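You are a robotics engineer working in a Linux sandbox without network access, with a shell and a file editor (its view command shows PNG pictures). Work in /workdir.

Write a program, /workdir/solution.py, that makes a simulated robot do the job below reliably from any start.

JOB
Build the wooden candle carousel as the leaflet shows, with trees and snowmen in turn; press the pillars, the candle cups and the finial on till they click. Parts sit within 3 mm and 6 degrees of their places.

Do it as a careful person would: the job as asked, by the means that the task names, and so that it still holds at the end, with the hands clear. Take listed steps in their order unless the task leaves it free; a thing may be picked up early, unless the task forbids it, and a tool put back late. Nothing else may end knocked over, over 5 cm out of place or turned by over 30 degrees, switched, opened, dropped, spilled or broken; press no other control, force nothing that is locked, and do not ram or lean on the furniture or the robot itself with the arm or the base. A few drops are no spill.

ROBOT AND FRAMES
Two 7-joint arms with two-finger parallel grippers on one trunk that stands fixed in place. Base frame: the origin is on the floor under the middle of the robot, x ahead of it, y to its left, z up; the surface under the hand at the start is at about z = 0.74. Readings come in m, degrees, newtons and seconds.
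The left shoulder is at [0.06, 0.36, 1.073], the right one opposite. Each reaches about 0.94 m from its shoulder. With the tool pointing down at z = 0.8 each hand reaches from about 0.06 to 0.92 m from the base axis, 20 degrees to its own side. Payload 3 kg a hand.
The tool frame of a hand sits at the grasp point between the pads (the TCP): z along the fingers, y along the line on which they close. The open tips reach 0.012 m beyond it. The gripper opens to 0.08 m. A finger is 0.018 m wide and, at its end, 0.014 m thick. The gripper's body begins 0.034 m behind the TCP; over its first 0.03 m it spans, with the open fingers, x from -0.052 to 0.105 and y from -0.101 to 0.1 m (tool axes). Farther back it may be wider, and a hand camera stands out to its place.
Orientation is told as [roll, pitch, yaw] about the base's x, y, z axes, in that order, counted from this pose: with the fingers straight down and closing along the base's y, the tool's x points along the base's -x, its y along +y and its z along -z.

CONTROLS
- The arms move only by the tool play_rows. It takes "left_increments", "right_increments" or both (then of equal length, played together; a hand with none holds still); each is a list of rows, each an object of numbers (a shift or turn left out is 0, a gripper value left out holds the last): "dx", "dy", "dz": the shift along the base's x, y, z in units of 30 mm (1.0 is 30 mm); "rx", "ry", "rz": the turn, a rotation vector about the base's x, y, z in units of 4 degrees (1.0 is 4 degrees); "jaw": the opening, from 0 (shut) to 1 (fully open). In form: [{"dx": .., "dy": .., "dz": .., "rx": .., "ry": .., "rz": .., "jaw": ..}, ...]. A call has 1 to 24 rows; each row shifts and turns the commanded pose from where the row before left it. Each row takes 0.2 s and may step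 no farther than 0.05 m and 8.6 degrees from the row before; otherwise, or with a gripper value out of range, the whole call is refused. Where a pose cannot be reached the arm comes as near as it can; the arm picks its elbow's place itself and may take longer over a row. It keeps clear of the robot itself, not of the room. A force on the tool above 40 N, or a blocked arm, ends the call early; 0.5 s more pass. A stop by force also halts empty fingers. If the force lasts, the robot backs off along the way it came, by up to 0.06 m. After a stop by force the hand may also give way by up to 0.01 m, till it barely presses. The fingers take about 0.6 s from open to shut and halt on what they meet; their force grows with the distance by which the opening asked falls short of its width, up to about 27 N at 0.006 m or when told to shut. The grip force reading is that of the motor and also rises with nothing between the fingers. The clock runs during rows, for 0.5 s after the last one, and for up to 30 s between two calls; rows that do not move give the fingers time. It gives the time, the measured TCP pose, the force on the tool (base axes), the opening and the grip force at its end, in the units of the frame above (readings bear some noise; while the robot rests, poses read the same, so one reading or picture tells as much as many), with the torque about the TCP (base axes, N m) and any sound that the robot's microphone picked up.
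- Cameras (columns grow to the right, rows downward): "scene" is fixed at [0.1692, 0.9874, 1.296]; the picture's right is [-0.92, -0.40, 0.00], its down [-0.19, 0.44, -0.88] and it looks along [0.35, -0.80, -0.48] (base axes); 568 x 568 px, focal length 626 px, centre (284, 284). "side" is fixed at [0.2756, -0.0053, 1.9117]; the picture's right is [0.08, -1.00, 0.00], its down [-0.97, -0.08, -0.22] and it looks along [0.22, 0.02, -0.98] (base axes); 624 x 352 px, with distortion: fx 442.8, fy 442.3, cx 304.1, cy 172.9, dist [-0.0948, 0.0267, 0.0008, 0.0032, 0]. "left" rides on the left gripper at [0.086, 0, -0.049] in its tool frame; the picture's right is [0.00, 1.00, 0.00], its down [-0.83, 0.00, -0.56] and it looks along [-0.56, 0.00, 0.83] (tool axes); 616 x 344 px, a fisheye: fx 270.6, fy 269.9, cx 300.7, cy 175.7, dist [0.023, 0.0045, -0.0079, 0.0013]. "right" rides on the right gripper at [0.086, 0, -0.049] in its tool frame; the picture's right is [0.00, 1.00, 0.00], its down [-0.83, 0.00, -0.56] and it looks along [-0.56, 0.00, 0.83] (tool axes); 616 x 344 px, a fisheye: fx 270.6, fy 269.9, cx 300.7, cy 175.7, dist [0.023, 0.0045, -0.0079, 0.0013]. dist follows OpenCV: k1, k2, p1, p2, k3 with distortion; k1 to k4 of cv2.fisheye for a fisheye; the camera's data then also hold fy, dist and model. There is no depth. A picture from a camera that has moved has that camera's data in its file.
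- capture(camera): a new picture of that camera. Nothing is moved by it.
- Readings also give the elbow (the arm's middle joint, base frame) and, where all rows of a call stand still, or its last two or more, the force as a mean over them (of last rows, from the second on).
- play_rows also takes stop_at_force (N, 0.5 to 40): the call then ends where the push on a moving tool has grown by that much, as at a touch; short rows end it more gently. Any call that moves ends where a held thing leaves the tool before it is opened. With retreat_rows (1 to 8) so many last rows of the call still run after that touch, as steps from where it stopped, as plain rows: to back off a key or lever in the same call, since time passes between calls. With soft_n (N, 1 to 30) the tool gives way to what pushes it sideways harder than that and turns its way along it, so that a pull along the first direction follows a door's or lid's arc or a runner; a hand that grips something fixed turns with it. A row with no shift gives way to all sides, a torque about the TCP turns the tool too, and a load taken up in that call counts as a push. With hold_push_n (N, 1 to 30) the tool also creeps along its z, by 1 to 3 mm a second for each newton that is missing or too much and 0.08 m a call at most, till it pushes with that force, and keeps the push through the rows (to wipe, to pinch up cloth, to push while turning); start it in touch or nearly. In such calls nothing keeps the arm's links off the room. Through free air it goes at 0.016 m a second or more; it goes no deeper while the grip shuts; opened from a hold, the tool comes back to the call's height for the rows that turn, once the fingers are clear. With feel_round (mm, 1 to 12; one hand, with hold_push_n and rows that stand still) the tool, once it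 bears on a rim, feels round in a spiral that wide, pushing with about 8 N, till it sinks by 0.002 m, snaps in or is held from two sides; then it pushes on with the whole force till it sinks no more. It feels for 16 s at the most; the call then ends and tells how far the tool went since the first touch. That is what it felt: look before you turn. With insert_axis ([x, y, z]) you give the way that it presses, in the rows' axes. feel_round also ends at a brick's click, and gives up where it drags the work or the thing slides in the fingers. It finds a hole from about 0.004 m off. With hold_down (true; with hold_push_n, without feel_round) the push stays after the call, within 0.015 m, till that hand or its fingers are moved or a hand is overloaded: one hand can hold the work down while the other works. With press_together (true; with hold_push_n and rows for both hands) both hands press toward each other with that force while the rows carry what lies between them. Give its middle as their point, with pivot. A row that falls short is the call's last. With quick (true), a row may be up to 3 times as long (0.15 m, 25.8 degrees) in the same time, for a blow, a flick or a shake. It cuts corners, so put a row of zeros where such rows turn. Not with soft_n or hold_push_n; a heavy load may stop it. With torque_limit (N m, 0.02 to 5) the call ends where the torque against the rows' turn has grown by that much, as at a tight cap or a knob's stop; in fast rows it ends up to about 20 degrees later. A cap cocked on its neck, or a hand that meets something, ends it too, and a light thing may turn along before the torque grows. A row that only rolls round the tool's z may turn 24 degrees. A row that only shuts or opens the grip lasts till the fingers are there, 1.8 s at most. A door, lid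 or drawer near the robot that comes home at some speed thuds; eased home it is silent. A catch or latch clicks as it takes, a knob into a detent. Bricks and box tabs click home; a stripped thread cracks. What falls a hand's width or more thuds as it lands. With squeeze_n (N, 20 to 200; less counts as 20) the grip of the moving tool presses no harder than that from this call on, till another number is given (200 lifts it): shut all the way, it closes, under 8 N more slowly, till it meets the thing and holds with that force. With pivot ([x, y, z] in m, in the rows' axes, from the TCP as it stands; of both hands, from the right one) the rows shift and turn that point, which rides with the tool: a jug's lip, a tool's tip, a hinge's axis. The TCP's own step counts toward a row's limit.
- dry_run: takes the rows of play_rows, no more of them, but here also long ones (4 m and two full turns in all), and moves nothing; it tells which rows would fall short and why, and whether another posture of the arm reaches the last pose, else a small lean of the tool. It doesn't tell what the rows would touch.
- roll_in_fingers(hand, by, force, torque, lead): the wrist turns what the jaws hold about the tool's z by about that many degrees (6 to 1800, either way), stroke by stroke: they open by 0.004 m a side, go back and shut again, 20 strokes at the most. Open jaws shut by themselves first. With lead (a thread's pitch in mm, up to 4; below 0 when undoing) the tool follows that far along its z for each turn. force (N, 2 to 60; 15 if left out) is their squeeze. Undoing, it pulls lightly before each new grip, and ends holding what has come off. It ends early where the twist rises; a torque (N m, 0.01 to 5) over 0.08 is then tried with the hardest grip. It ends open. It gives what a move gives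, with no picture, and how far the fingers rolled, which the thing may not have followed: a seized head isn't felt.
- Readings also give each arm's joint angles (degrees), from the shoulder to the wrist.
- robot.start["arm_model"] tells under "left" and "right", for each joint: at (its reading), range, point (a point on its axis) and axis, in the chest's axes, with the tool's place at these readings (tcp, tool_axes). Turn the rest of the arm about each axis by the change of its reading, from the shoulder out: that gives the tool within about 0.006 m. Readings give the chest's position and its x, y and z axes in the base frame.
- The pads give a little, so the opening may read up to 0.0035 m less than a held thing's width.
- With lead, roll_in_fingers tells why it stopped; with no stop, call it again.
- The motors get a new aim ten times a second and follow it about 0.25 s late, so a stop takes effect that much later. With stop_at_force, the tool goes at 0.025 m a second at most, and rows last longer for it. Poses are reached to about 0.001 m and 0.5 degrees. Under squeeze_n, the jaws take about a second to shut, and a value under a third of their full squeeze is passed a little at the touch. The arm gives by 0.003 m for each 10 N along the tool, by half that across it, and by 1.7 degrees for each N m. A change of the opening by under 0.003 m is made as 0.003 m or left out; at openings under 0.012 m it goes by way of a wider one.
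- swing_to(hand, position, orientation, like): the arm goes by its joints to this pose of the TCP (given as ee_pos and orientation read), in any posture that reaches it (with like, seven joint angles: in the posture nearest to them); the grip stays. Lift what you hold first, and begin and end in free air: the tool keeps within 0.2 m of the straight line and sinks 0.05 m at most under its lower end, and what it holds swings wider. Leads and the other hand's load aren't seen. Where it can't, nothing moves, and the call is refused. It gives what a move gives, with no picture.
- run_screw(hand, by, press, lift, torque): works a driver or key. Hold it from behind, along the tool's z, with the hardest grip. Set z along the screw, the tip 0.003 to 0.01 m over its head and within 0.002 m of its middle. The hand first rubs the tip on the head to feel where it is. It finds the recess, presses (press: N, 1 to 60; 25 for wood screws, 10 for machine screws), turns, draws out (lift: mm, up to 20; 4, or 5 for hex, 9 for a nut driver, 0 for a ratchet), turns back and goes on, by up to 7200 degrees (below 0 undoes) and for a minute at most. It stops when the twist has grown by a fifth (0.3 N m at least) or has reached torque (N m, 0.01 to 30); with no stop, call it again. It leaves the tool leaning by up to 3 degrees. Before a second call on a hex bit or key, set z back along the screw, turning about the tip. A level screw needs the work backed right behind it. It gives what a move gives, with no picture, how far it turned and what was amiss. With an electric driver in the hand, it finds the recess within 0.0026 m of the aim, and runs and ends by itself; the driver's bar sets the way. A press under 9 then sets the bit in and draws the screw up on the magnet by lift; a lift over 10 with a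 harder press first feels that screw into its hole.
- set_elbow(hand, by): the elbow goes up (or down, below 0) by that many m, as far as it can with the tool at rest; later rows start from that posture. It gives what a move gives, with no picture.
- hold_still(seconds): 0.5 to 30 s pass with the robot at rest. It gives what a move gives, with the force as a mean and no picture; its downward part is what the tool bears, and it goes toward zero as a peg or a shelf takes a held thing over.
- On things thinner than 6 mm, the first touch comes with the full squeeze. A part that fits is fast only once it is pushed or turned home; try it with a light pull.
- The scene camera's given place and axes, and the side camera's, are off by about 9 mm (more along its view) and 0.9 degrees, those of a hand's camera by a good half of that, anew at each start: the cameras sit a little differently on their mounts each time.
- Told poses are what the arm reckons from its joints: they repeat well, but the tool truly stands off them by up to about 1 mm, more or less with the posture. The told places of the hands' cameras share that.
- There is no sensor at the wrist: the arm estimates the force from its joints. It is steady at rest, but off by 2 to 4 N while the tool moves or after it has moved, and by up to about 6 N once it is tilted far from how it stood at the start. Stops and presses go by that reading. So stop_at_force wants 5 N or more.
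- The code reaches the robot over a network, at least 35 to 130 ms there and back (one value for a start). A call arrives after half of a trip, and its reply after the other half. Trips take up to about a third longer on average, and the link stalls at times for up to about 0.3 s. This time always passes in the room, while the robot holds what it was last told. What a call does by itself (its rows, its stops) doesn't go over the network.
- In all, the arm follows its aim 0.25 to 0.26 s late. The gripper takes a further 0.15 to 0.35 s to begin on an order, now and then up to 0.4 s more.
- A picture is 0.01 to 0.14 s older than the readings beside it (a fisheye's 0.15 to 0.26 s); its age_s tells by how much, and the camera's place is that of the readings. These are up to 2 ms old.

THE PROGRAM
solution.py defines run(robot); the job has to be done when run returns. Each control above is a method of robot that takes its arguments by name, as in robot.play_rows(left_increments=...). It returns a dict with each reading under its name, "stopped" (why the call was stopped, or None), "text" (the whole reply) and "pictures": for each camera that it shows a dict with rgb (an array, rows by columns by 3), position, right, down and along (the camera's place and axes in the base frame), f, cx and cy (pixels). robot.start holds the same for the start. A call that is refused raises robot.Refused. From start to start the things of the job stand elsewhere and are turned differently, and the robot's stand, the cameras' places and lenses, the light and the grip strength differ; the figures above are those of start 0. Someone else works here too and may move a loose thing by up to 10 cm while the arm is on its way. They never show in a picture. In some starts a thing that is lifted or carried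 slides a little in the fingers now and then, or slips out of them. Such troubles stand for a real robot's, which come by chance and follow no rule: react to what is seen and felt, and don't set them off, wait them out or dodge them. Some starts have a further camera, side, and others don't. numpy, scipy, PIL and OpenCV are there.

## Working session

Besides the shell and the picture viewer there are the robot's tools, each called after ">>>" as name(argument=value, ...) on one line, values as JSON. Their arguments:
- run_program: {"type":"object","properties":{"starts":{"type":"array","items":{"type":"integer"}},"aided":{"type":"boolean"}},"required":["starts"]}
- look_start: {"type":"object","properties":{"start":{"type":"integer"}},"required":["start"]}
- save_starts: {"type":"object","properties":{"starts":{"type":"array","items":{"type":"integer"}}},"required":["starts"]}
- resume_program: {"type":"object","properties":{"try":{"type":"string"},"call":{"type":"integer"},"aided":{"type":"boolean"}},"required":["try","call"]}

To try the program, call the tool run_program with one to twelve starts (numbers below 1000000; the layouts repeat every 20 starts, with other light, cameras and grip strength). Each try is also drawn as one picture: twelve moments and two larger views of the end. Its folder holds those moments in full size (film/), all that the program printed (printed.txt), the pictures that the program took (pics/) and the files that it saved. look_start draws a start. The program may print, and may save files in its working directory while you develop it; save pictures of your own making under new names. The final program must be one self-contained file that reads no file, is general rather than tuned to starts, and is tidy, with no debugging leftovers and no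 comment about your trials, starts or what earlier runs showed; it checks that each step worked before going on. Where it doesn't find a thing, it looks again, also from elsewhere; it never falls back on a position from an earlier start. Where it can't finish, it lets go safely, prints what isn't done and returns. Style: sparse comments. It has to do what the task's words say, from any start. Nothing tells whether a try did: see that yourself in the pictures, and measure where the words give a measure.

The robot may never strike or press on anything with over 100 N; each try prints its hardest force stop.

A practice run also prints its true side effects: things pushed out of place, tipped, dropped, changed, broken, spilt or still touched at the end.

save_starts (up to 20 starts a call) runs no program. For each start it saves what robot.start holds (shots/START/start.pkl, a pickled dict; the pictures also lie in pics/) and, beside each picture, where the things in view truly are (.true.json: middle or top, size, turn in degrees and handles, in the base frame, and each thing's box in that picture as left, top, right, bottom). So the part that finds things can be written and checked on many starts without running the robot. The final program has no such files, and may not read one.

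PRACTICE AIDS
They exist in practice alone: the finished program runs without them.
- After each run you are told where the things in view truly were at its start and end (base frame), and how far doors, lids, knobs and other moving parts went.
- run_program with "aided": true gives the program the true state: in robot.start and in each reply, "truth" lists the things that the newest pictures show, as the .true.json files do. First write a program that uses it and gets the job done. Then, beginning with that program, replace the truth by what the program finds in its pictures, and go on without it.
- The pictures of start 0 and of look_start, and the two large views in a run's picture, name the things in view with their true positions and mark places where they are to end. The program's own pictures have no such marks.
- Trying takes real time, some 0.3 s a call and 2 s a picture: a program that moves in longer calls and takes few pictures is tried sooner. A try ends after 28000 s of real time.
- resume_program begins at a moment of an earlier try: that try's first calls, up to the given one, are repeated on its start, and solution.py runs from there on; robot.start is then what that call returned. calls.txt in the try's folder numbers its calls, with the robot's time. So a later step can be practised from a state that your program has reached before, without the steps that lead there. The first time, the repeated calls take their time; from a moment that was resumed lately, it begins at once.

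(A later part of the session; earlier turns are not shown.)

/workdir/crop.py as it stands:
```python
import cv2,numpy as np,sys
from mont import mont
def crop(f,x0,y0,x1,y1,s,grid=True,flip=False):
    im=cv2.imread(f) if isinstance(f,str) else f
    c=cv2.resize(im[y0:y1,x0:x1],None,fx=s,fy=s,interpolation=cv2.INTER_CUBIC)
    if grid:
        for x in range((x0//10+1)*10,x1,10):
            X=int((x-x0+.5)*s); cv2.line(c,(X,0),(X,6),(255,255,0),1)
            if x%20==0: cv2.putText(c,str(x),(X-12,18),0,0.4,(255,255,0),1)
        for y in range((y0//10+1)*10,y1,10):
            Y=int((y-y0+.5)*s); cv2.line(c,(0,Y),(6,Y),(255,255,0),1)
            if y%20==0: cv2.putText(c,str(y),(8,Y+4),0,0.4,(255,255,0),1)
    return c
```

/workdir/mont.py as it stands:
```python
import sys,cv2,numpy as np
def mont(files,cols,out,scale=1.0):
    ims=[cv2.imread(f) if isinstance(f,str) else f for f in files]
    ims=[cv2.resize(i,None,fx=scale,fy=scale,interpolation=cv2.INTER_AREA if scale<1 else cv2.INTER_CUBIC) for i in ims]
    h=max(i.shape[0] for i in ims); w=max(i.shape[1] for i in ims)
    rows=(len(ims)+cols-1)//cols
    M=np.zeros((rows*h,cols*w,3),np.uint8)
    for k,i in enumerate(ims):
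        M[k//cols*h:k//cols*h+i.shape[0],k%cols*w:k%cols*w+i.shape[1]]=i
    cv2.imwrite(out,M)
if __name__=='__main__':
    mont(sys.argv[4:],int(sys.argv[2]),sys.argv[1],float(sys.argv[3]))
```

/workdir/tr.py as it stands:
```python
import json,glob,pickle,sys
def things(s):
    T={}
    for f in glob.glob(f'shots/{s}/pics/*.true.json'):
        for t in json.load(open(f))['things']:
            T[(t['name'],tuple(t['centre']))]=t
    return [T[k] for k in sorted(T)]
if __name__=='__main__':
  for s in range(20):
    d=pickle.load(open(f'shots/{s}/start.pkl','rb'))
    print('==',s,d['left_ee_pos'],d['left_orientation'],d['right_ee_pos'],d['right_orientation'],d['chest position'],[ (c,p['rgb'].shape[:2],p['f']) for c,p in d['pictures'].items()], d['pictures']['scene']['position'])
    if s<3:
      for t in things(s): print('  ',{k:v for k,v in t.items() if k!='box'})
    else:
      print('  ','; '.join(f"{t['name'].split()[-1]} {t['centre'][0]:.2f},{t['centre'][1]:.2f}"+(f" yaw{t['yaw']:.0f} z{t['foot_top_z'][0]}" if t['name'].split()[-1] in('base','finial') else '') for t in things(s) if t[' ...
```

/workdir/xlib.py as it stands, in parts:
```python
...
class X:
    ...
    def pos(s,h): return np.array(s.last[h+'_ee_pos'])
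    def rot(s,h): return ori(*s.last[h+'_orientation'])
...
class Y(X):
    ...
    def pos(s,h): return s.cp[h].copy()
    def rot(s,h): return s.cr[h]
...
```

View /workdir/v/a.jpg

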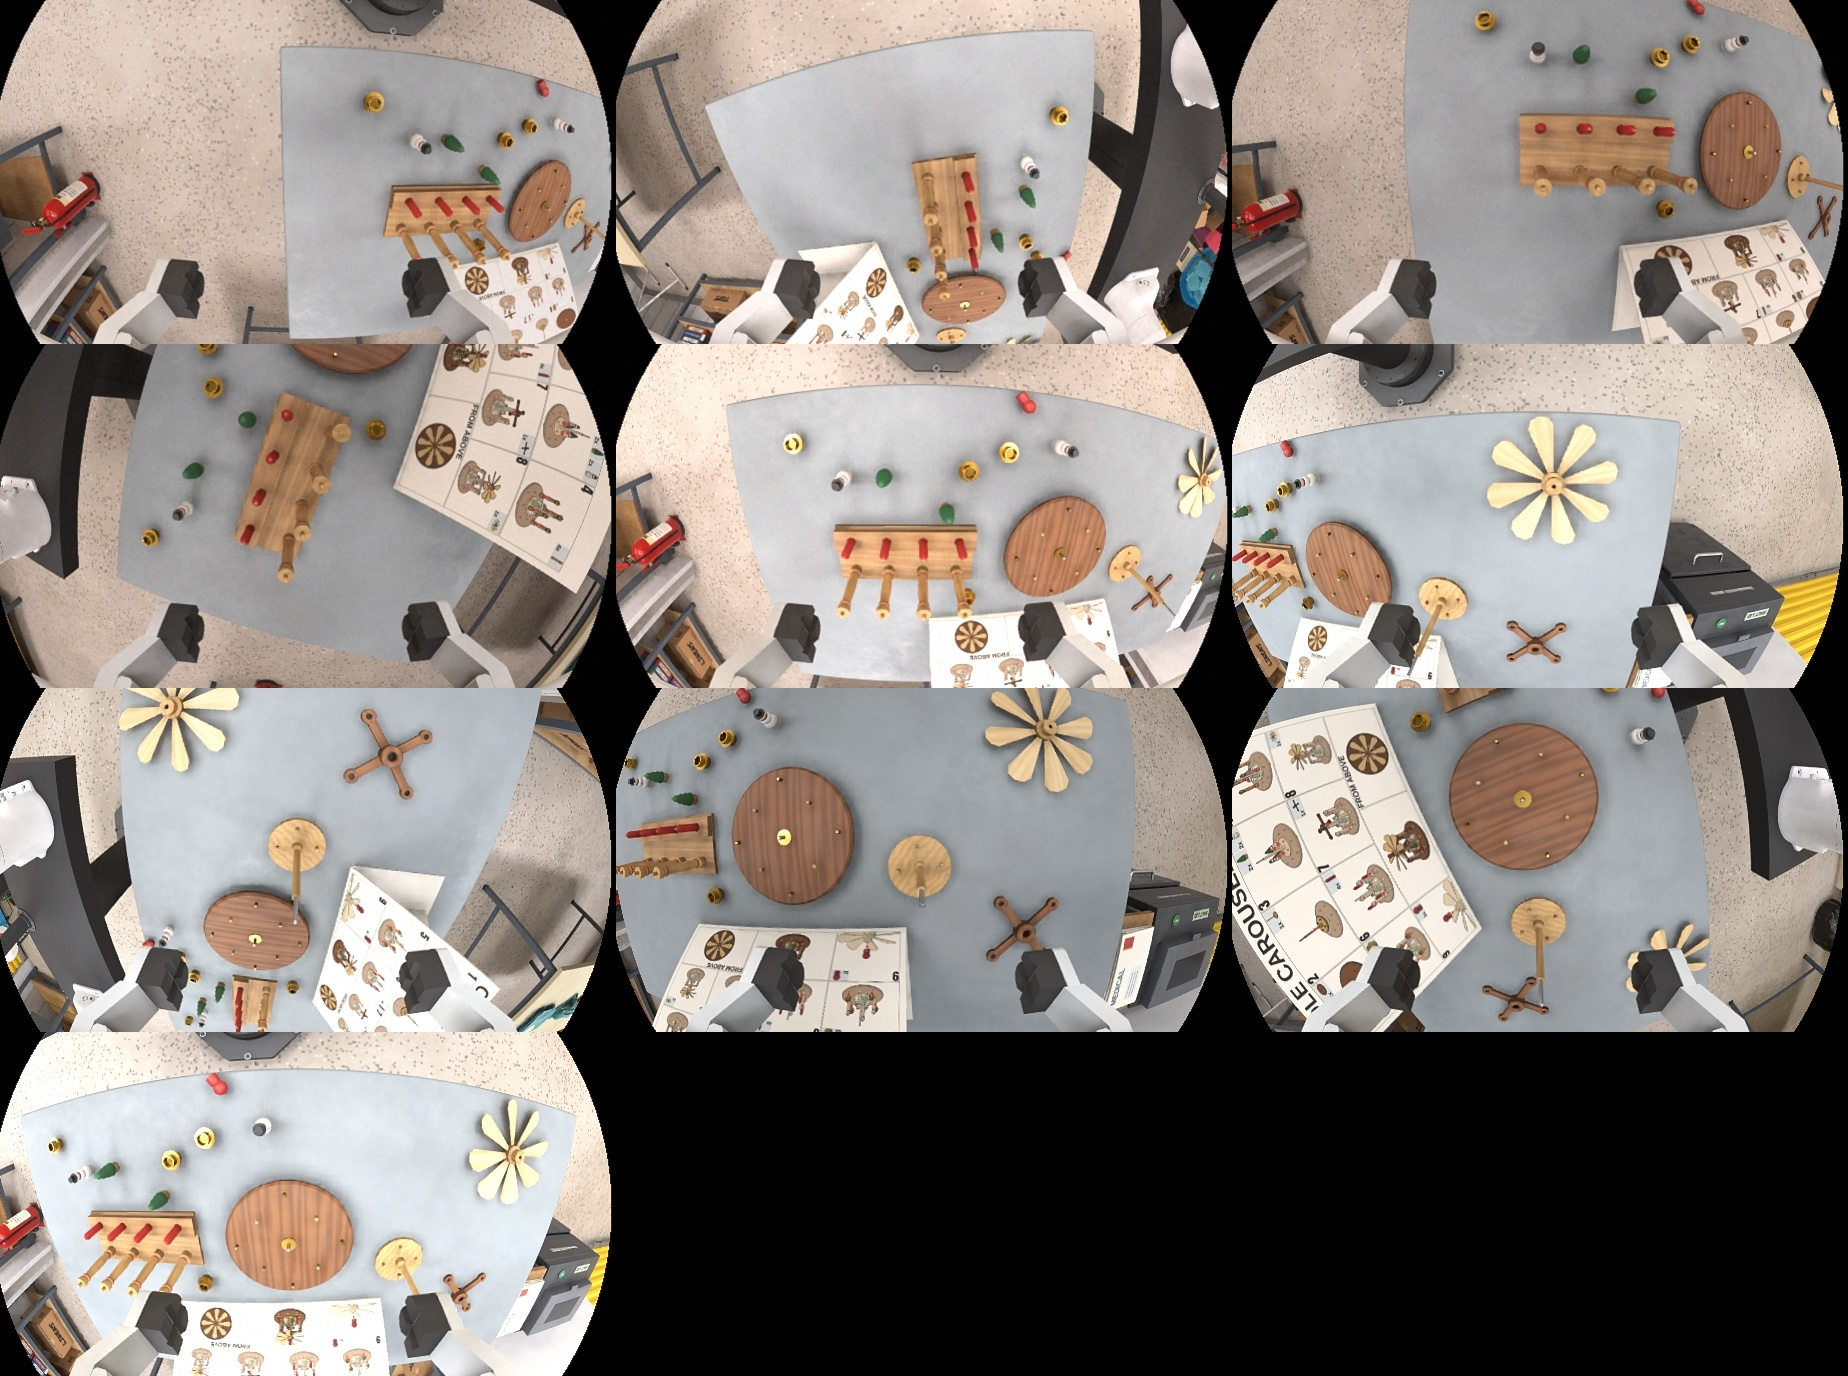

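View /workdir/v/b.jpg

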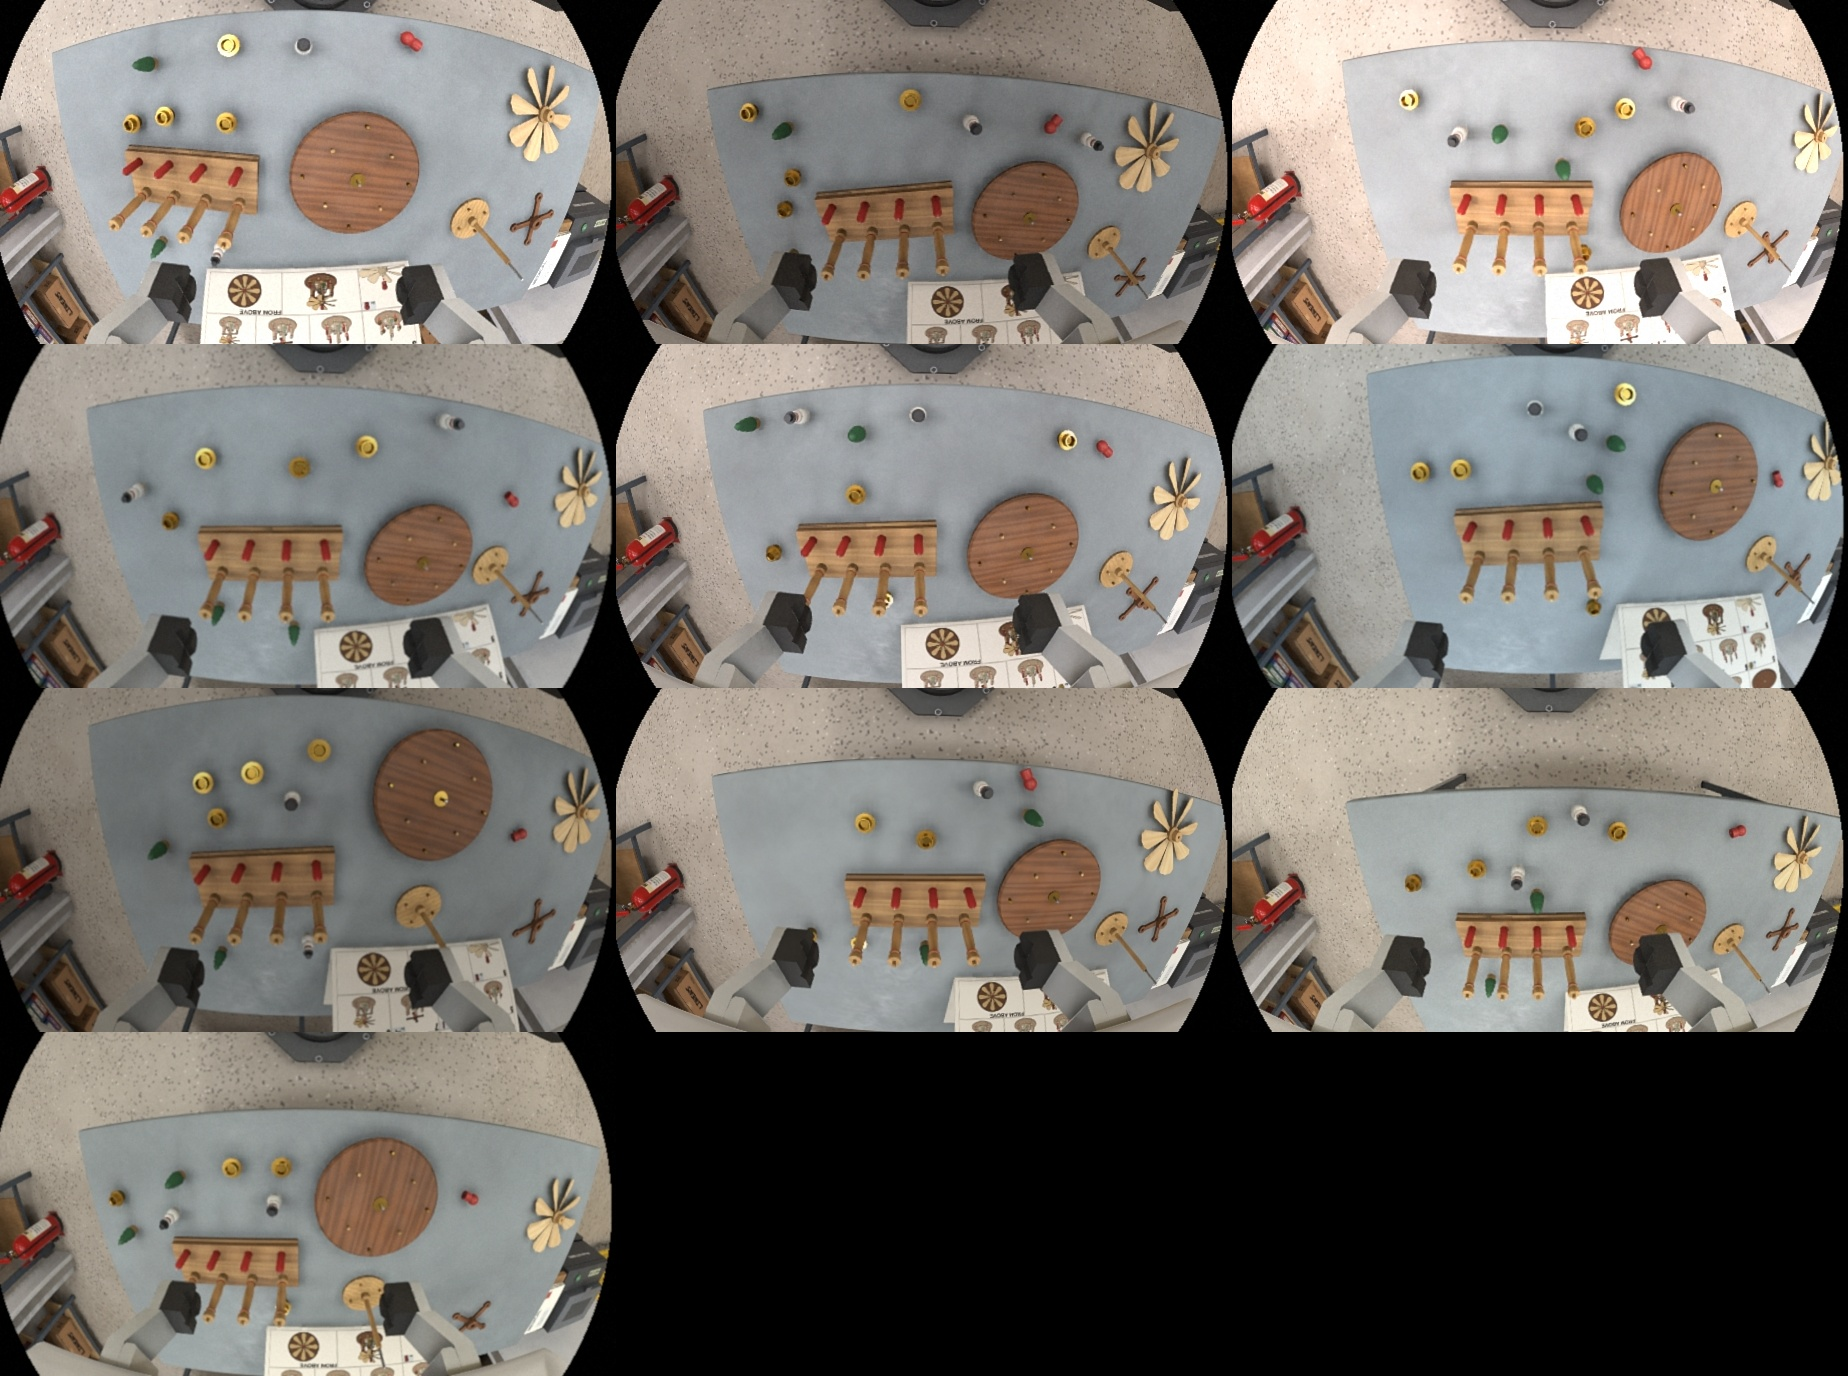

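```bash
cd /workdir; python3 - <<'E'
from crop import crop
from mont import mont
import cv2
R='runs/004_start7/'
ims=[crop(R+f'{n}.png',150,20,450,260,2) for n in ('fan_0','fan_1','fan_2','frame_0','frame_1','frame_2','finial0','finial1','finial2')]
mont(ims,3,'v/a.jpg')
E
```

```text
(no output)
```

View /workdir/v/a.jpg

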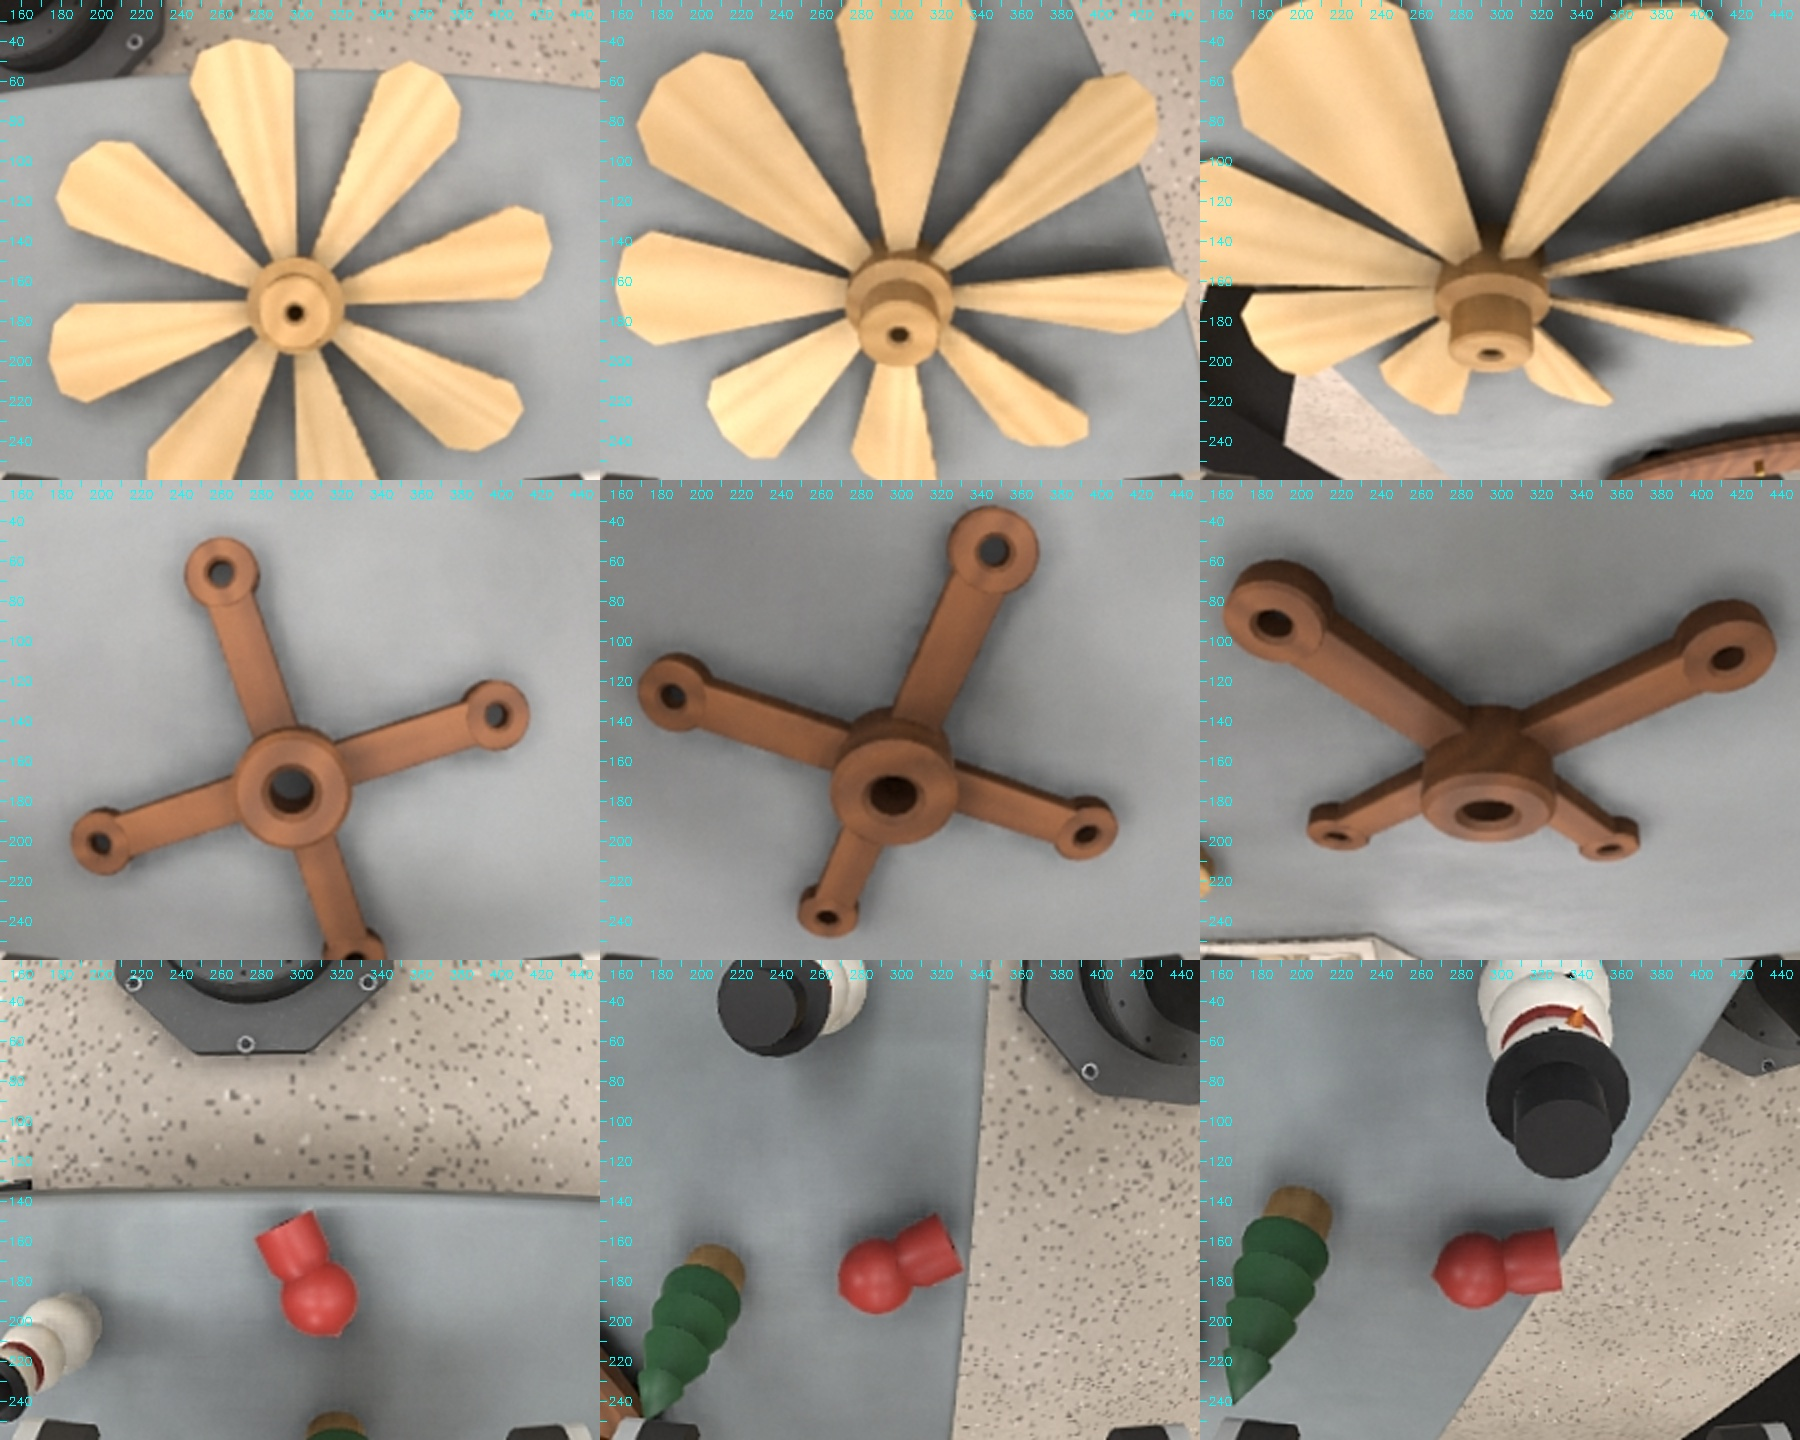

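```bash
mkdir -p /workdir/src; cd /workdir/src; cat > a_head.py <<'E'
"""Builds the wooden candle carousel with two arms and their hand cameras."""
import itertools

import cv2
import numpy as np
from scipy.spatial.transform import Rotation

MM = 0.001
EYE = np.eye(3)
UP = EYE[2]


def unit(v):
    return v / (np.linalg.norm(v, axis=-1, keepdims=True) + 1e-12)


def heading(degrees):
    return np.array([np.cos(np.radians(degrees)), np.sin(np.radians(degrees)), 0.0])


def bearing(v):
    return float(np.degrees(np.arctan2(v[1], v[0])))


def wrap(angle, period=360.0):
    return (angle + period / 2) % period - period / 2


def turn(vector):
    return Rotation.from_rotvec(vector).as_matrix()


def spin(degrees):
    return turn(UP * np.radians(degrees))


def apart(a, b):
    return float(np.hypot(a[0] - b[0], a[1] - b[1]))


E
cat > b_shapes.py <<'E'
# ---------------------------------------------------------------- shapes (mm)

TABLE, WOOD, WALNUT, BRASS, RED, GREEN, WHITE, BLACK = range(8)


class Lathe:
    """A turned body: (radius, height[, colour]) from the middle of its foot round to its top."""

    def __init__(self, colour, points, at=(0, 0, 0)):
        points = [(0, points[0][1])] + list(points) + [(0, points[-1][1])]
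        self.colours = np.array([p[2] if len(p) > 2 else colour for p in points[1:]])
        self.profile = np.array([p[:2] for p in points], float) * MM
        self.at = np.array(at, float) * MM
        step = np.diff(self.profile, axis=0)
        self.lengths = np.linalg.norm(step, axis=1)
        self.normals = unit(step[:, ::-1] * (1, -1))
        self.radius = self.profile[:, 0].max()
        self.low, self.high = self.profile[:, 1].min(), self.profile[:, 1].max()
        self.girth = np.full(int((self.high - self.low) / (0.1 * MM)) + 3, -1.0)
        for a, b in zip(self.profile, self.profile[1:]):
            r, z = np.linspace(a, b, 2 + int(abs(b[1] - a[1]) / (0.05 * MM))).T
            np.maximum.at(self.girth, self._level(z), r)

    def _level(self, z):
        return np.clip(((z - self.low) / (0.1 * MM) + 1).astype(int), 0, len(self.girth) - 1)

    def hides(self, points, eye):
        centre = self.at + UP * (self.low + self.high) / 2
        size = np.hypot(self.radius, (self.high - self.low) / 2)
        rays = unit(eye - points)
        middle = ((centre - points) * rays).sum(1)
        half = size ** 2 - ((centre - points) ** 2).sum(1) + middle ** 2
        half = np.sqrt(np.maximum(half, 0))
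        near = np.flatnonzero((half > 0) & (middle + half > MM))
        hidden = np.zeros(len(points), bool)
        first = np.maximum(middle[near] - half[near], 0.8 * MM)
        t = first[:, None] + (middle[near] + half[near] - first)[:, None] * np.linspace(0, 1, 40) ** 1.4
        q = (points[near] - self.at)[:, None] + rays[near, None] * t[..., None]
        hidden[near] = (np.hypot(q[..., 0], q[..., 1]) < self.girth[self._level(q[..., 2])] - 0.15 * MM).any(1)
        return hidden

    def outline(self, eye, step):
        """Rows of point, tangent, outward normal and colour along the edges that face the eye."""
        eye = eye - self.at
        rho, toward = np.hypot(eye[0], eye[1]) + 1e-9, np.arctan2(eye[1], eye[0])
        slope = self.normals[:, 0] * rho
        lead = self.normals[:, 1] * eye[2] - (self.normals * self.profile[:-1]).sum(1)
        rows = []
        for j, (n, (r, z)) in enumerate(zip(self.normals, self.profile)):
            if slope[j] > abs(lead[j]):
                count = max(1, int(self.lengths[j] / step))
                rz = self.profile[j] + np.outer((np.arange(count) + 0.5) / count, self.profile[j + 1] - self.profile[j])
                for angle in np.arccos(-lead[j] / slope[j]) * np.array([1, -1]):
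                    rows.append(np.c_[rz, np.tile([angle, 0, *n, self.colours[j]], (count, 1))])
            if j and r > 0:
                count = max(8, int(2 * np.pi * r / step))
                angle = (np.arange(count) + 0.5) / count * 2 * np.pi
                before, after = (slope[k] * np.cos(angle) + lead[k] > 0 for k in (j - 1, j))
                m = self.normals[j - 1]
                rim = (before != after) & (m[0] * n[1] > m[1] * n[0])
                crease = before & after & (m @ n < 0.8 or self.colours[j] != self.colours[j - 1])
                colour = np.where(after, self.colours[j], self.colours[j - 1])
                colour = np.where(rim, colour, -1)
                rows.append(np.c_[np.tile([r, z], (count, 1)), angle, np.tile([1, *unit(m + n)], (count, 1)),
                                  colour][rim | crease])
        r, z, angle, ring, nr, nz, colour = np.vstack(rows).T
        c, s = np.cos(angle + toward), np.sin(angle + toward)
        tangent = np.where(ring[:, None] > 0, np.c_[-s, c, 0 * c], np.c_[-nz * c, -nz * s, nr])
        return np.c_[self.at + np.c_[r * c, r * s, z], tangent, nr * c, nr * s, nz, colour]


class Plate:
    """A thin flat convex piece, given by its corners."""

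    def __init__(self, colour, corners, closed=True):
        self.colour, self.corners, self.closed = colour, np.array(corners, float) * MM, closed

    def hides(self, points, eye):
        a = self.corners
        normal = unit(np.cross(a[1] - a[0], a[2] - a[0]))
        rays = unit(eye - points)
        t = (a[0] - points) @ normal / (rays @ normal + 1e-12)
        inward = np.cross(normal, np.roll(a, -1, 0) - a)
        inside = ((points + rays * t[:, None]) @ inward.T > (a * inward).sum(1)).all(1)
        return inside & (t > 2 * MM) & (t < np.linalg.norm(eye - points, axis=1))

    def outline(self, eye, step):
        rows = []
        for a, b in list(zip(self.corners, np.roll(self.corners, -1, 0)))[:None if self.closed else -1]:
            count = max(1, int(np.linalg.norm(b - a) / step / 2))
            along, out = unit(b - a), a - self.corners.mean(0)
            out = unit(out - along * (out @ along))
            points = a + np.outer((np.arange(count) + 0.5) / count, b - a)
            rows.append(np.c_[points, np.tile([*along, *out, self.colour], (count, 1))])
        return np.vstack(rows)


def ball(centre, radius, low, high, colour):
    angles = np.linspace(np.arcsin((low - centre) / radius), np.arcsin((high - centre) / radius), 7)
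    return [(radius * np.cos(a), centre + radius * np.sin(a), colour) for a in angles]


def peg(colour, radius, height, at):
    return Lathe(colour, [(radius, 0), (radius, height - 1), (radius - 1, height)], at)


def ring(radius, z, count=8, phase=0.0):
    return np.array([radius * heading(phase + 360 * k / count) + z * UP for k in range(count)])


def stem(low, high, count=4):
    return np.outer(np.linspace(low, high, count), UP)


def blade(angle):
    side = [(17, 5.5), (86, 21.5), (97, 13), (100, 0)]
    side += [(r, -w) for r, w in side[-2::-1]]
    pitch = np.radians(BLADE_PITCH)
    return Plate(WOOD, np.array([(r, w * np.cos(pitch), 12 + w * np.sin(pitch)) for r, w in side]) @ spin(angle).T,
                 closed=False)


def board(across, up):
    return np.array([(v * np.sin(np.radians(25)), u, v * np.cos(np.radians(25))) for u in across for v in up])


class Shape:
    """pieces give the edges; marks are (colour, weight, points) by which the thing is spotted."""

    def __init__(self, count, pieces, marks, radius, height, period=0, lying=None):
        self.count, self.pieces, self.period = count, pieces, period
        self.marks = [(colour, weight, np.array(points, float) * MM) for colour, weight, points in marks]
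        self.radius, self.height = radius * MM, height * MM
        self.lying = lying


BASE_TOP, DISC_TOP, SHOULDER, BLADE_PITCH = 21.3, 8, 115.1, 30
CUP_RING, PILLAR_RING, FIGURE_RING = 88, 66, 32
RACK_SLOTS = {'pillar': [(32, y, 8) for y in (-90, -30, 30, 90)], 'candle': [(-32, y, 8) for y in (-90, -30, 30, 90)]}

SHAPES = {
    'base': Shape(
        1, [Lathe(WALNUT, [(108, BASE_TOP - 10), (108, BASE_TOP - 4), (104, BASE_TOP)]),
            Lathe(BRASS, [(12, 0), (12, 3), (2.5, 3), (2.5, 20), (1.5, 21)], (0, 0, BASE_TOP))]
        + [peg(BRASS, 2.75, 9.5, p) for p in ring(CUP_RING, BASE_TOP, 4)]
        + [peg(WOOD, 2.75, 10, p) for p in ring(PILLAR_RING, BASE_TOP, 4, 45)],
        [(WALNUT, 0.7, ring(98, 21, 20)), (WALNUT, 0.3, ring(60, 21)), (WALNUT, -0.7, ring(120, 15, 20))],
        108, 43, period=90),
    'turntable': Shape(
        1, [Lathe(WOOD, [(47, 0), (47, DISC_TOP)]),
            Lathe(WOOD, [(8.75, DISC_TOP), (8.75, 21.5), (5, 27), (5, 147), (2.4, 147), (2.4, 189.5, BLACK),
                         (1.4, 190.5, BLACK)])]
        + [peg(WOOD, 2.8, 10, p) for p in ring(FIGURE_RING, DISC_TOP, 4)],
        [(WOOD, 0.7, ring(39, 8, 12)), (WOOD, 0.3, stem(20, 100)), (WOOD, -0.7, ring(57, 6, 12))],
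        47, 191, period=90),
    'tree': Shape(
        2, [Lathe(GREEN, [(10.1, 0, WOOD), (10.1, 14.8, WOOD), (12.4, 14.8), (8.8, 26.6), (11.4, 26.6), (6.4, 38.5),
                          (9.4, 38.5), (3.8, 50.7), (6.1, 50.7), (0.2, 62.4)])],
        [(GREEN, 1, stem(22, 50))], 12.4, 62.4),
    'snowman': Shape(
        2, [Lathe(WHITE, [(10.1, 0), *ball(13.8, 11.9, 7.5, 23.4, WHITE), *ball(30.5, 9.8, 24, 37.7, WHITE),
                          (7.5, 37.9, RED), (7.5, 41.7, RED), (7.8, 44.2), (7, 47.6), (5, 50.2), (9, 50.2, BLACK),
                          (9, 51.4, BLACK), (5.4, 51.4, BLACK), (5.4, 60.6, BLACK)])],
        [(BLACK, 0.6, stem(52, 58, 3)), (WHITE, 0.6, stem(8, 28)), (BLACK, -0.5, ring(22, 55))], 11.9, 60.6),
    'pillar': Shape(
        4, [Lathe(WOOD, [(10, 0), (10, 13.7), (6.8, 18.1), (6.9, 19.5), (8.9, 22, RED), (6.9, 23.4, RED), (8.5, 45.5),
                         (7, 94.3), (8.8, 96, RED), (7.1, 98.5, RED), (7.1, 100.2), (10, 105.6), (10, SHOULDER),
                         (2.9, SHOULDER), (2.9, 123.6), (1.9, 124.6)])],
        [(WOOD, 1, stem(8, 112, 9)), (WOOD, -0.7, ring(20, 110))], 10, 124.6),
    'cup': Shape(
        4, [Lathe(BRASS, [(11, 0), (11, 12), (16, 14.8), (10.5, 15), (10.5, 27.7), (8.5, 27.7), (7.3, 26.4),
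                          (7.3, 15)])],
        [(BRASS, 0.4, stem(5, 22, 3)), (BRASS, 0.6, ring(9, 15, 6)), (BRASS, -0.7, ring(27, 14))], 16, 27.7),
    'candle': Shape(
        4, [Lathe(RED, [(6.9, 0), (6.9, 55.9), (5, 59.7), (2.5, 62.7)])],
        [(RED, 1, stem(18, 55, 5))], 6.9, 67),
    'frame': Shape(
        1, [Lathe(WALNUT, [(17, 0), (17, 20), (15, 22), (7.5, 22), (6, 20.5), (6, 10)])]
        + [Lathe(WALNUT, [(11, 0), (11, 7), (4.5, 7), (3.75, 6.2), (3.75, 3)], p) for p in ring(PILLAR_RING, 0, 4)]
        + [Plate(WALNUT, np.array([(17, -6, 6.5), (56, -6, 6.5), (56, 6, 6.5), (17, 6, 6.5)]) @ spin(a).T)
           for a in range(0, 360, 90)],
        [(WALNUT, 0.2, ring(11, 20, 4)), (WALNUT, 0.8, np.vstack([ring(r, 5, 4) for r in (30, 45, 58, 73)])),
         (WALNUT, -0.8, ring(50, 5, 4, 45))], 77, 22, period=90),
    'fan': Shape(
        1, [Lathe(WOOD, [(17, 0), (17, 18), (12, 21), (12, 32.5), (10.8, 33.7), (2.8, 33.7), (2.8, 25)])]
        + [blade(a) for a in range(0, 360, 45)],
        [(WOOD, 0.2, ring(9, 25, 4)), (WOOD, 0.8, np.vstack([ring(r, 12) for r in (45, 70, 88)])),
         (WOOD, -0.8, ring(85, 12, 8, 22.5))], 100, 33.7, period=45),
    'finial': Shape(
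        1, [Lathe(RED, [(9, 0), (9, 12), *ball(23.5, 10.5, 15.5, 33.6, RED), (0.2, 36)])],
        [(RED, 1, stem(4, 29)), (RED, -0.7, [(0, 0, -9), (0, 0, 44)])], 10.5, 36),
    'leaflet': Shape(
        1, [Plate(WHITE, board((-210, 210), (0, 297))[[0, 1, 3, 2]])],
        [(WHITE, 0.6, board(np.linspace(-200, 200, 11), (8,))), (WHITE, 0.4, board((-202, 202), (50, 100, 150))),
         (WHITE, -0.5, [(-14, y, 0) for y in range(-200, 201, 40)]), (WHITE, -0.5, board((-226, 226), (8, 30)))],
        210, 270, period=360),
}


class Thing:
    """A shape at a pose: pos is the middle of its foot, rot turns its own axes into the base frame's."""

    def __init__(self, kind, pos, rot=EYE):
        self.kind, self.shape = kind, SHAPES[kind]
        self.pos, self.rot = np.array(pos, float), np.array(rot, float)

    @property
    def axis(self):
        return self.rot[:, 2]

    @property
    def yaw(self):
        return bearing(self.rot[:, 0])

    @property
    def middle(self):
        return self.pos + self.axis * self.shape.height / 2

    @property
    def standing(self):
        return self.axis[2] > 0.9

    def world(self, points):
        return self.pos + np.asarray(points) @ self.rot.T

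    def local(self, points):
        return (np.asarray(points) - self.pos) @ self.rot

    def copy(self):
        return Thing(self.kind, self.pos, self.rot)

    def move(self, shift, rot=EYE, pivot=0.0):
        self.pos, self.rot = pivot + rot @ (self.pos - pivot) + shift, rot @ self.rot

    def hides(self, points, eye):
        hidden = np.zeros(len(points), bool)
        rays, middle = unit(points - eye), self.middle - eye
        size = np.hypot(self.shape.radius, self.shape.height / 2) + 0.1 * (self.kind == 'leaflet')
        near = np.flatnonzero(middle @ middle - (rays @ middle) ** 2 < size ** 2)
        if len(near):
            for piece in self.shape.pieces:
                hidden[near] |= piece.hides(self.local(points[near]), self.local(eye))
        return hidden


E
cat > c_vision.py <<'E'
# ---------------------------------------------------------------- seeing

# Mean and spread of each colour as log(r/g), log(g/b), log(g), relative to the table's.
COLOURS = [
    (TABLE, (0, 0, -0.05), (0.035, 0.035, 0.25)),
    (WOOD, (0.33, 0.5, 0.0), (0.09, 0.12, 0.3)),
    (WALNUT, (0.48, 0.38, -0.42), (0.07, 0.08, 0.25)),
    (BRASS, (0.3, 1.2, -0.15), (0.12, 0.4, 0.5)),
    (RED, (1.2, 0.1, -1.0), (0.3, 0.12, 0.4)),
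    (GREEN, (-0.5, 0.45, -0.55), (0.2, 0.15, 0.35)),
    (WHITE, (0.11, 0.11, 0.2), (0.04, 0.04, 0.25)),
    (BLACK, (0.07, 0.04, -0.8), (0.06, 0.06, 0.25)),
]
FINGER = np.array([(x, y, z) for x in (-10, 10) for y, z in ((0, 12), (14, 12), (0, -7), (20, -8), (16, -36), (36, -36))]) * MM


def sample(image, uv, border=0.0):
    flat = uv.reshape(-1, 2).astype(np.float32)
    padded = np.pad(flat, ((0, -len(flat) % 1024 or 1024), (0, 0))).reshape(-1, 1024, 2)
    values = cv2.remap(image, padded, None, cv2.INTER_LINEAR, borderValue=border)
    return values.reshape(-1, *image.shape[2:])[:len(flat)].reshape(*uv.shape[:-1], *image.shape[2:])


class Mount:
    """How a hand camera sits off its told place: a shift and a turn in its own axes."""

    def __init__(self):
        self.error = np.zeros(6)
        self.known = False


class View:
    def __init__(self, picture, mount, tcp, tool, width, table):
        self.rgb, self.mount = picture['rgb'], mount
        self.told = np.array(picture['position'], float)
        u, _, vt = np.linalg.svd(np.array([picture['right'], picture['down'], picture['along']], float))
        self.told_axes = u @ vt
        self.focal = np.array([picture['f'], picture['fy']])
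        self.centre = np.array([picture['cx'], picture['cy']])
        self.dist = picture['dist']
        self.tcp, self.tool, self.width = tcp, tool, width
        self.place()
        self.mask_fingers()
        self._classify(table)

    def place(self):
        self.eye = self.told + self.mount.error[:3] @ self.told_axes
        self.axes = turn(self.mount.error[3:]) @ self.told_axes

    def project(self, points):
        c = (points - self.eye) @ self.axes.T
        r = np.hypot(c[..., 0], c[..., 1]) + 1e-12
        angle = np.minimum(np.arctan2(r, c[..., 2]), 1.45)
        t, k = angle * angle, self.dist
        scale = angle * (1 + t * (k[0] + t * (k[1] + t * (k[2] + t * k[3])))) / r
        return self.centre + self.focal * c[..., :2] * scale[..., None]

    def mask_fingers(self):
        rows, columns = self.rgb.shape[:2]
        mask = np.zeros((rows, columns), np.uint8)
        for side in (1, -1):
            corners = self.tcp + ((FINGER + (0, self.width / 2, 0)) * (1, side, 1)) @ self.tool.T
            cv2.fillConvexPoly(mask, cv2.convexHull(self.project(corners).round().astype(np.int32)), 1)
        margin = 5 if self.mount.known else 41
        v, u = np.indices(mask.shape)
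        self.clear = ((cv2.dilate(mask, np.ones((margin, margin), np.uint8)) == 0) & (v > 2) & (v < rows - 3)
                      & (np.hypot(u - self.centre[0], v - self.centre[1]) < 295)).astype(np.float32)

    def _classify(self, table):
        smooth = cv2.GaussianBlur(self.rgb.astype(np.float32), (0, 0), 0.6)
        log = np.log(smooth + 6)
        tone = np.dstack([log[..., 0] - log[..., 1], log[..., 1] - log[..., 2], log[..., 1]])
        uv = self.project(grid(0.008) + UP * table)
        spots = sample(tone, uv[sample(self.clear, uv) > 0.99])
        spots = spots[(spots[:, 2] > 3.6) & (np.abs(spots[:, :2]) < 0.3).all(1)]
        warmth = spots[:, 0] + spots[:, 1]
        reference = np.median(spots[warmth < np.percentile(warmth, 10) + 0.07], axis=0)
        tone -= reference
        odds = np.zeros((8, *tone.shape[:2]), np.float32)
        for colour, mean, spread in COLOURS:
            far = (((tone - np.float32(mean)) / np.float32(spread)) ** 2).sum(2)
            odds[colour] += (1 + far / 6) ** -4.5 / np.prod(spread)
        self.colours = odds / (odds.sum(0) + 0.1)
        r, g, b = np.moveaxis(smooth, 2, 0) * np.float32(150 / np.exp(reference[2]))
        self.contrast = np.dstack([(r + g + b) / 3, r - g, (r + g) / 2 - b])

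    def edges(self, uv, out, colour, reach):
        """How far the likeliest edge lies from uv along out (px), and its weight."""
        t = np.arange(-reach - 2.5, reach + 0.51, 0.25)
        line = uv[:, None] + out[:, None] * t[:, None]
        along = (out[:, ::-1] * (1, -1))[:, None]
        tone = sum(sample(self.contrast, line[:, 8:] + along * k) for k in (-0.7, 0, 0.7)) / 3
        step = np.linalg.norm(tone[:, 4:] - tone[:, :-4], axis=2)
        inside = np.full(step.shape, 0.4, np.float32)
        for c in np.unique(colour[colour >= 0]):
            inside[colour == c] = sample(self.colours[c], line[colour == c, 2:-10])
        t = t[10:-2]
        peak = np.zeros(step.shape, bool)
        peak[:, 1:-1] = (step[:, 1:-1] >= step[:, 2:]) & (step[:, 1:-1] >= step[:, :-2])
        merit = np.sqrt(step) * peak * (0.5 + inside) * np.exp(-0.5 * (t / reach) ** 2)
        i, k = np.clip(merit.argmax(1), 1, len(t) - 2), np.arange(len(uv))
        a, b, c = step[k, i - 1], step[k, i], step[k, i + 1]
        offset = t[i] + 0.25 * np.clip(0.5 * (a - c) / np.minimum(a - 2 * b + c, -1e-6), -1, 1)
        return offset, np.clip((b - 2) / 12, 0, 1) * (merit.max(1) > 0)


def grid(step, low=(0.2, -0.62), high=(1.0, 0.8)):
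    x, y = np.meshgrid(np.arange(low[0], high[0], step), np.arange(low[1], high[1], step), indexing='ij')
    return np.stack([x, y, 0 * x], -1)


def votes(views, points, colour):
    """The share of that colour at the points, over the views that show them."""
    total, seen = np.zeros(points.shape[:-1]), np.zeros(points.shape[:-1])
    for view in views:
        uv = view.project(points)
        weight = sample(view.clear, uv) / (((points - view.eye) ** 2).sum(-1) + 0.01)
        total += weight * sample(view.colours[colour], uv)
        seen += weight
    return total / (seen + 0.5)


def likeness(views, shape, places, rot):
    return sum(weight * votes(views, places[..., None, :] + points @ rot.T, colour).mean(-1)
               for colour, weight, points in shape.marks)


def visible_edges(view, things, others):
    rows = []
    for thing in things:
        eye = thing.local(view.eye)
        step = max(np.linalg.norm(thing.middle - view.eye), 0.09) * 2.5 / view.focal[0]
        local = np.vstack([p.outline(eye, step * (2 if getattr(p, 'radius', 0) > 0.05 else 1))
                           for p in thing.shape.pieces])
        rows.append(np.c_[thing.world(local[:, :3]), local[:, 3:6] @ thing.rot.T, local[:, 6:9] @ thing.rot.T,
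                          local[:, 9]])
    rows = np.vstack(rows)
    rows = rows[sample(view.clear, view.project(rows[:, :3])) > 0.99]
    for thing in [*things, *others]:
        rows = rows[~thing.hides(rows[:, :3], view.eye)]
    return rows


def refine(views, things, spread, reaches=(4, 2.5, 1.5, 1.5), others=(), pivot=None, axes=EYE, mount=None):
    """Moves the things as one body till their edges lie on the pictures'; returns the share that does.

    spread: how far they may shift (mm) and turn (degrees) along axes. With mount, that is fitted too.
    """
    pivot = things[0].pos.copy() if pivot is None else np.array(pivot)
    spread = np.r_[np.array(spread[:3]) * MM, np.radians(spread[3:]), [6 * MM] * 3, [0.01] * 3]
    spread[6:] *= mount is not None
    done = np.zeros(12)
    if mount is not None:
        done[6:] = mount.error / spread[6:]
    share = 0.0
    for reach in reaches:
        blocks = []
        for view in views:
            rows = visible_edges(view, things, others)
            if len(rows) < 3:
                continue
            points = rows[:, :3]
            uv = view.project(points)
            slope = np.stack([view.project(points + 1e-5 * e) - uv for e in EYE], -1) / 1e-5
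            out = unit(np.einsum('nij,nj->ni', slope, rows[:, 3:6]))[:, ::-1] * (1, -1)
            gain = np.einsum('ni,nij->nj', out, slope)
            sign = np.where((gain * rows[:, 6:9]).sum(1) < 0, -1, 1)[:, None]
            out, gain = out * sign, gain * sign
            offset, weight = view.edges(uv, out, rows[:, 9].astype(int), reach)
            blocks.append(np.c_[offset, weight, rows[:, 9] >= 0, gain @ axes, np.cross(points - pivot, gain) @ axes,
                                -gain @ view.told_axes.T, np.cross(points - view.eye, gain) @ view.axes.T])
        if sum(map(len, blocks)) < 12:
            return 0.0
        data = np.vstack(blocks)
        offset, weight, rim, slope = data[:, 0], data[:, 1], data[:, 2] > 0, data[:, 3:] * spread
        weight = weight * np.where(rim, 1, 0.5)
        change = np.zeros(12)
        for scale in np.geomspace(reach, max(reach / 4, 0.4), 10):
            w = weight / (1 + ((slope @ change - offset) / scale) ** 2) / 0.8 ** 2
            change = np.linalg.solve(slope.T @ (slope * w[:, None]) + np.eye(12), slope.T @ (w * offset) - done)
        share = float(np.mean(((np.abs(slope @ change - offset) < 0.9) & (weight > 0.15))[rim])) if rim.any() else 0.0
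        done += change
        change *= spread
        for thing in things:
            thing.move(axes @ change[:3], turn(axes @ change[3:6]), pivot)
        pivot += axes @ change[:3]
        if mount is not None:
            mount.error += change[6:]
            for view in views:
                view.place()
    return share


E
cd ..; cat > dev.py <<'E'
import glob,pickle,time,sys,os,json
_src=''.join(open(f).read() for f in sorted(glob.glob('/workdir/src/[a-z]_*.py')))
open('/workdir/_all.py','w').write(_src)
from _all import *
from crop import crop
from mont import mont
from tr import things as truth
np.set_printoptions(precision=4,suppress=True,linewidth=200)
def tool_of(o): return Rotation.from_euler('xyz',o,degrees=True).as_matrix()@np.diag([-1.,1,-1])
def load(f,mount,hand=None,table=0.741):
    p=pickle.load(open(f,'rb')); s=p['state']
    if hand is None: hand=min(('left','right'),key=lambda h:np.linalg.norm(np.array(s[h+'_ee_pos'])-p['position']))
    if isinstance(mount,dict): mount=mount[hand]
    v=View(p,mount,np.array(s[hand+'_ee_pos']),tool_of(s[hand+'_orientation']),s[hand+'_width'],table); v.hand=hand; v.name=f
    return v
def draw(v,things,s=3,others=(),pad=15,box=None,mask=False):
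    rows=visible_edges(v,things,others); UV=v.project(rows[:,:3])
    if box is None:
        if not len(UV): return np.zeros((10,10,3),np.uint8)
        box=(*np.maximum(UV.min(0).astype(int)-pad,0),*np.minimum(UV.max(0).astype(int)+pad,(616,344)))
    x0,y0,x1,y1=box; im=v.rgb[...,::-1].copy()
    if mask: im[v.clear<.5]//=2
    c=crop(im,x0,y0,x1,y1,s,grid=False)
    for u,r in zip(UV,rows): cv2.circle(c,(int((u[0]-x0+.5)*s),int((u[1]-y0+.5)*s)),1 if s>1.5 else 0,(0,255,0) if r[9]>=0 else (255,255,0),-1)
    return c
PAL=np.array([(200,160,120),(60,170,230),(40,70,130),(0,255,255),(0,0,255),(0,170,0),(255,255,255),(200,0,200)],np.float32)
def classes(v): return np.einsum('chw,ck->hwk',v.colours*(0.4+0.6*v.clear),PAL).astype(np.uint8)
E
cat > t1.py <<'E'
from dev import *
t=time.time()
vs=[load(f'runs/006_start{s}/sv_right_4.pkl',Mount()) for s in range(100,109)]
print(time.time()-t)
mont([classes(v) for v in vs],3,'v/a.jpg')
E
python3 t1.py
```

```text
0.5074911117553711
```

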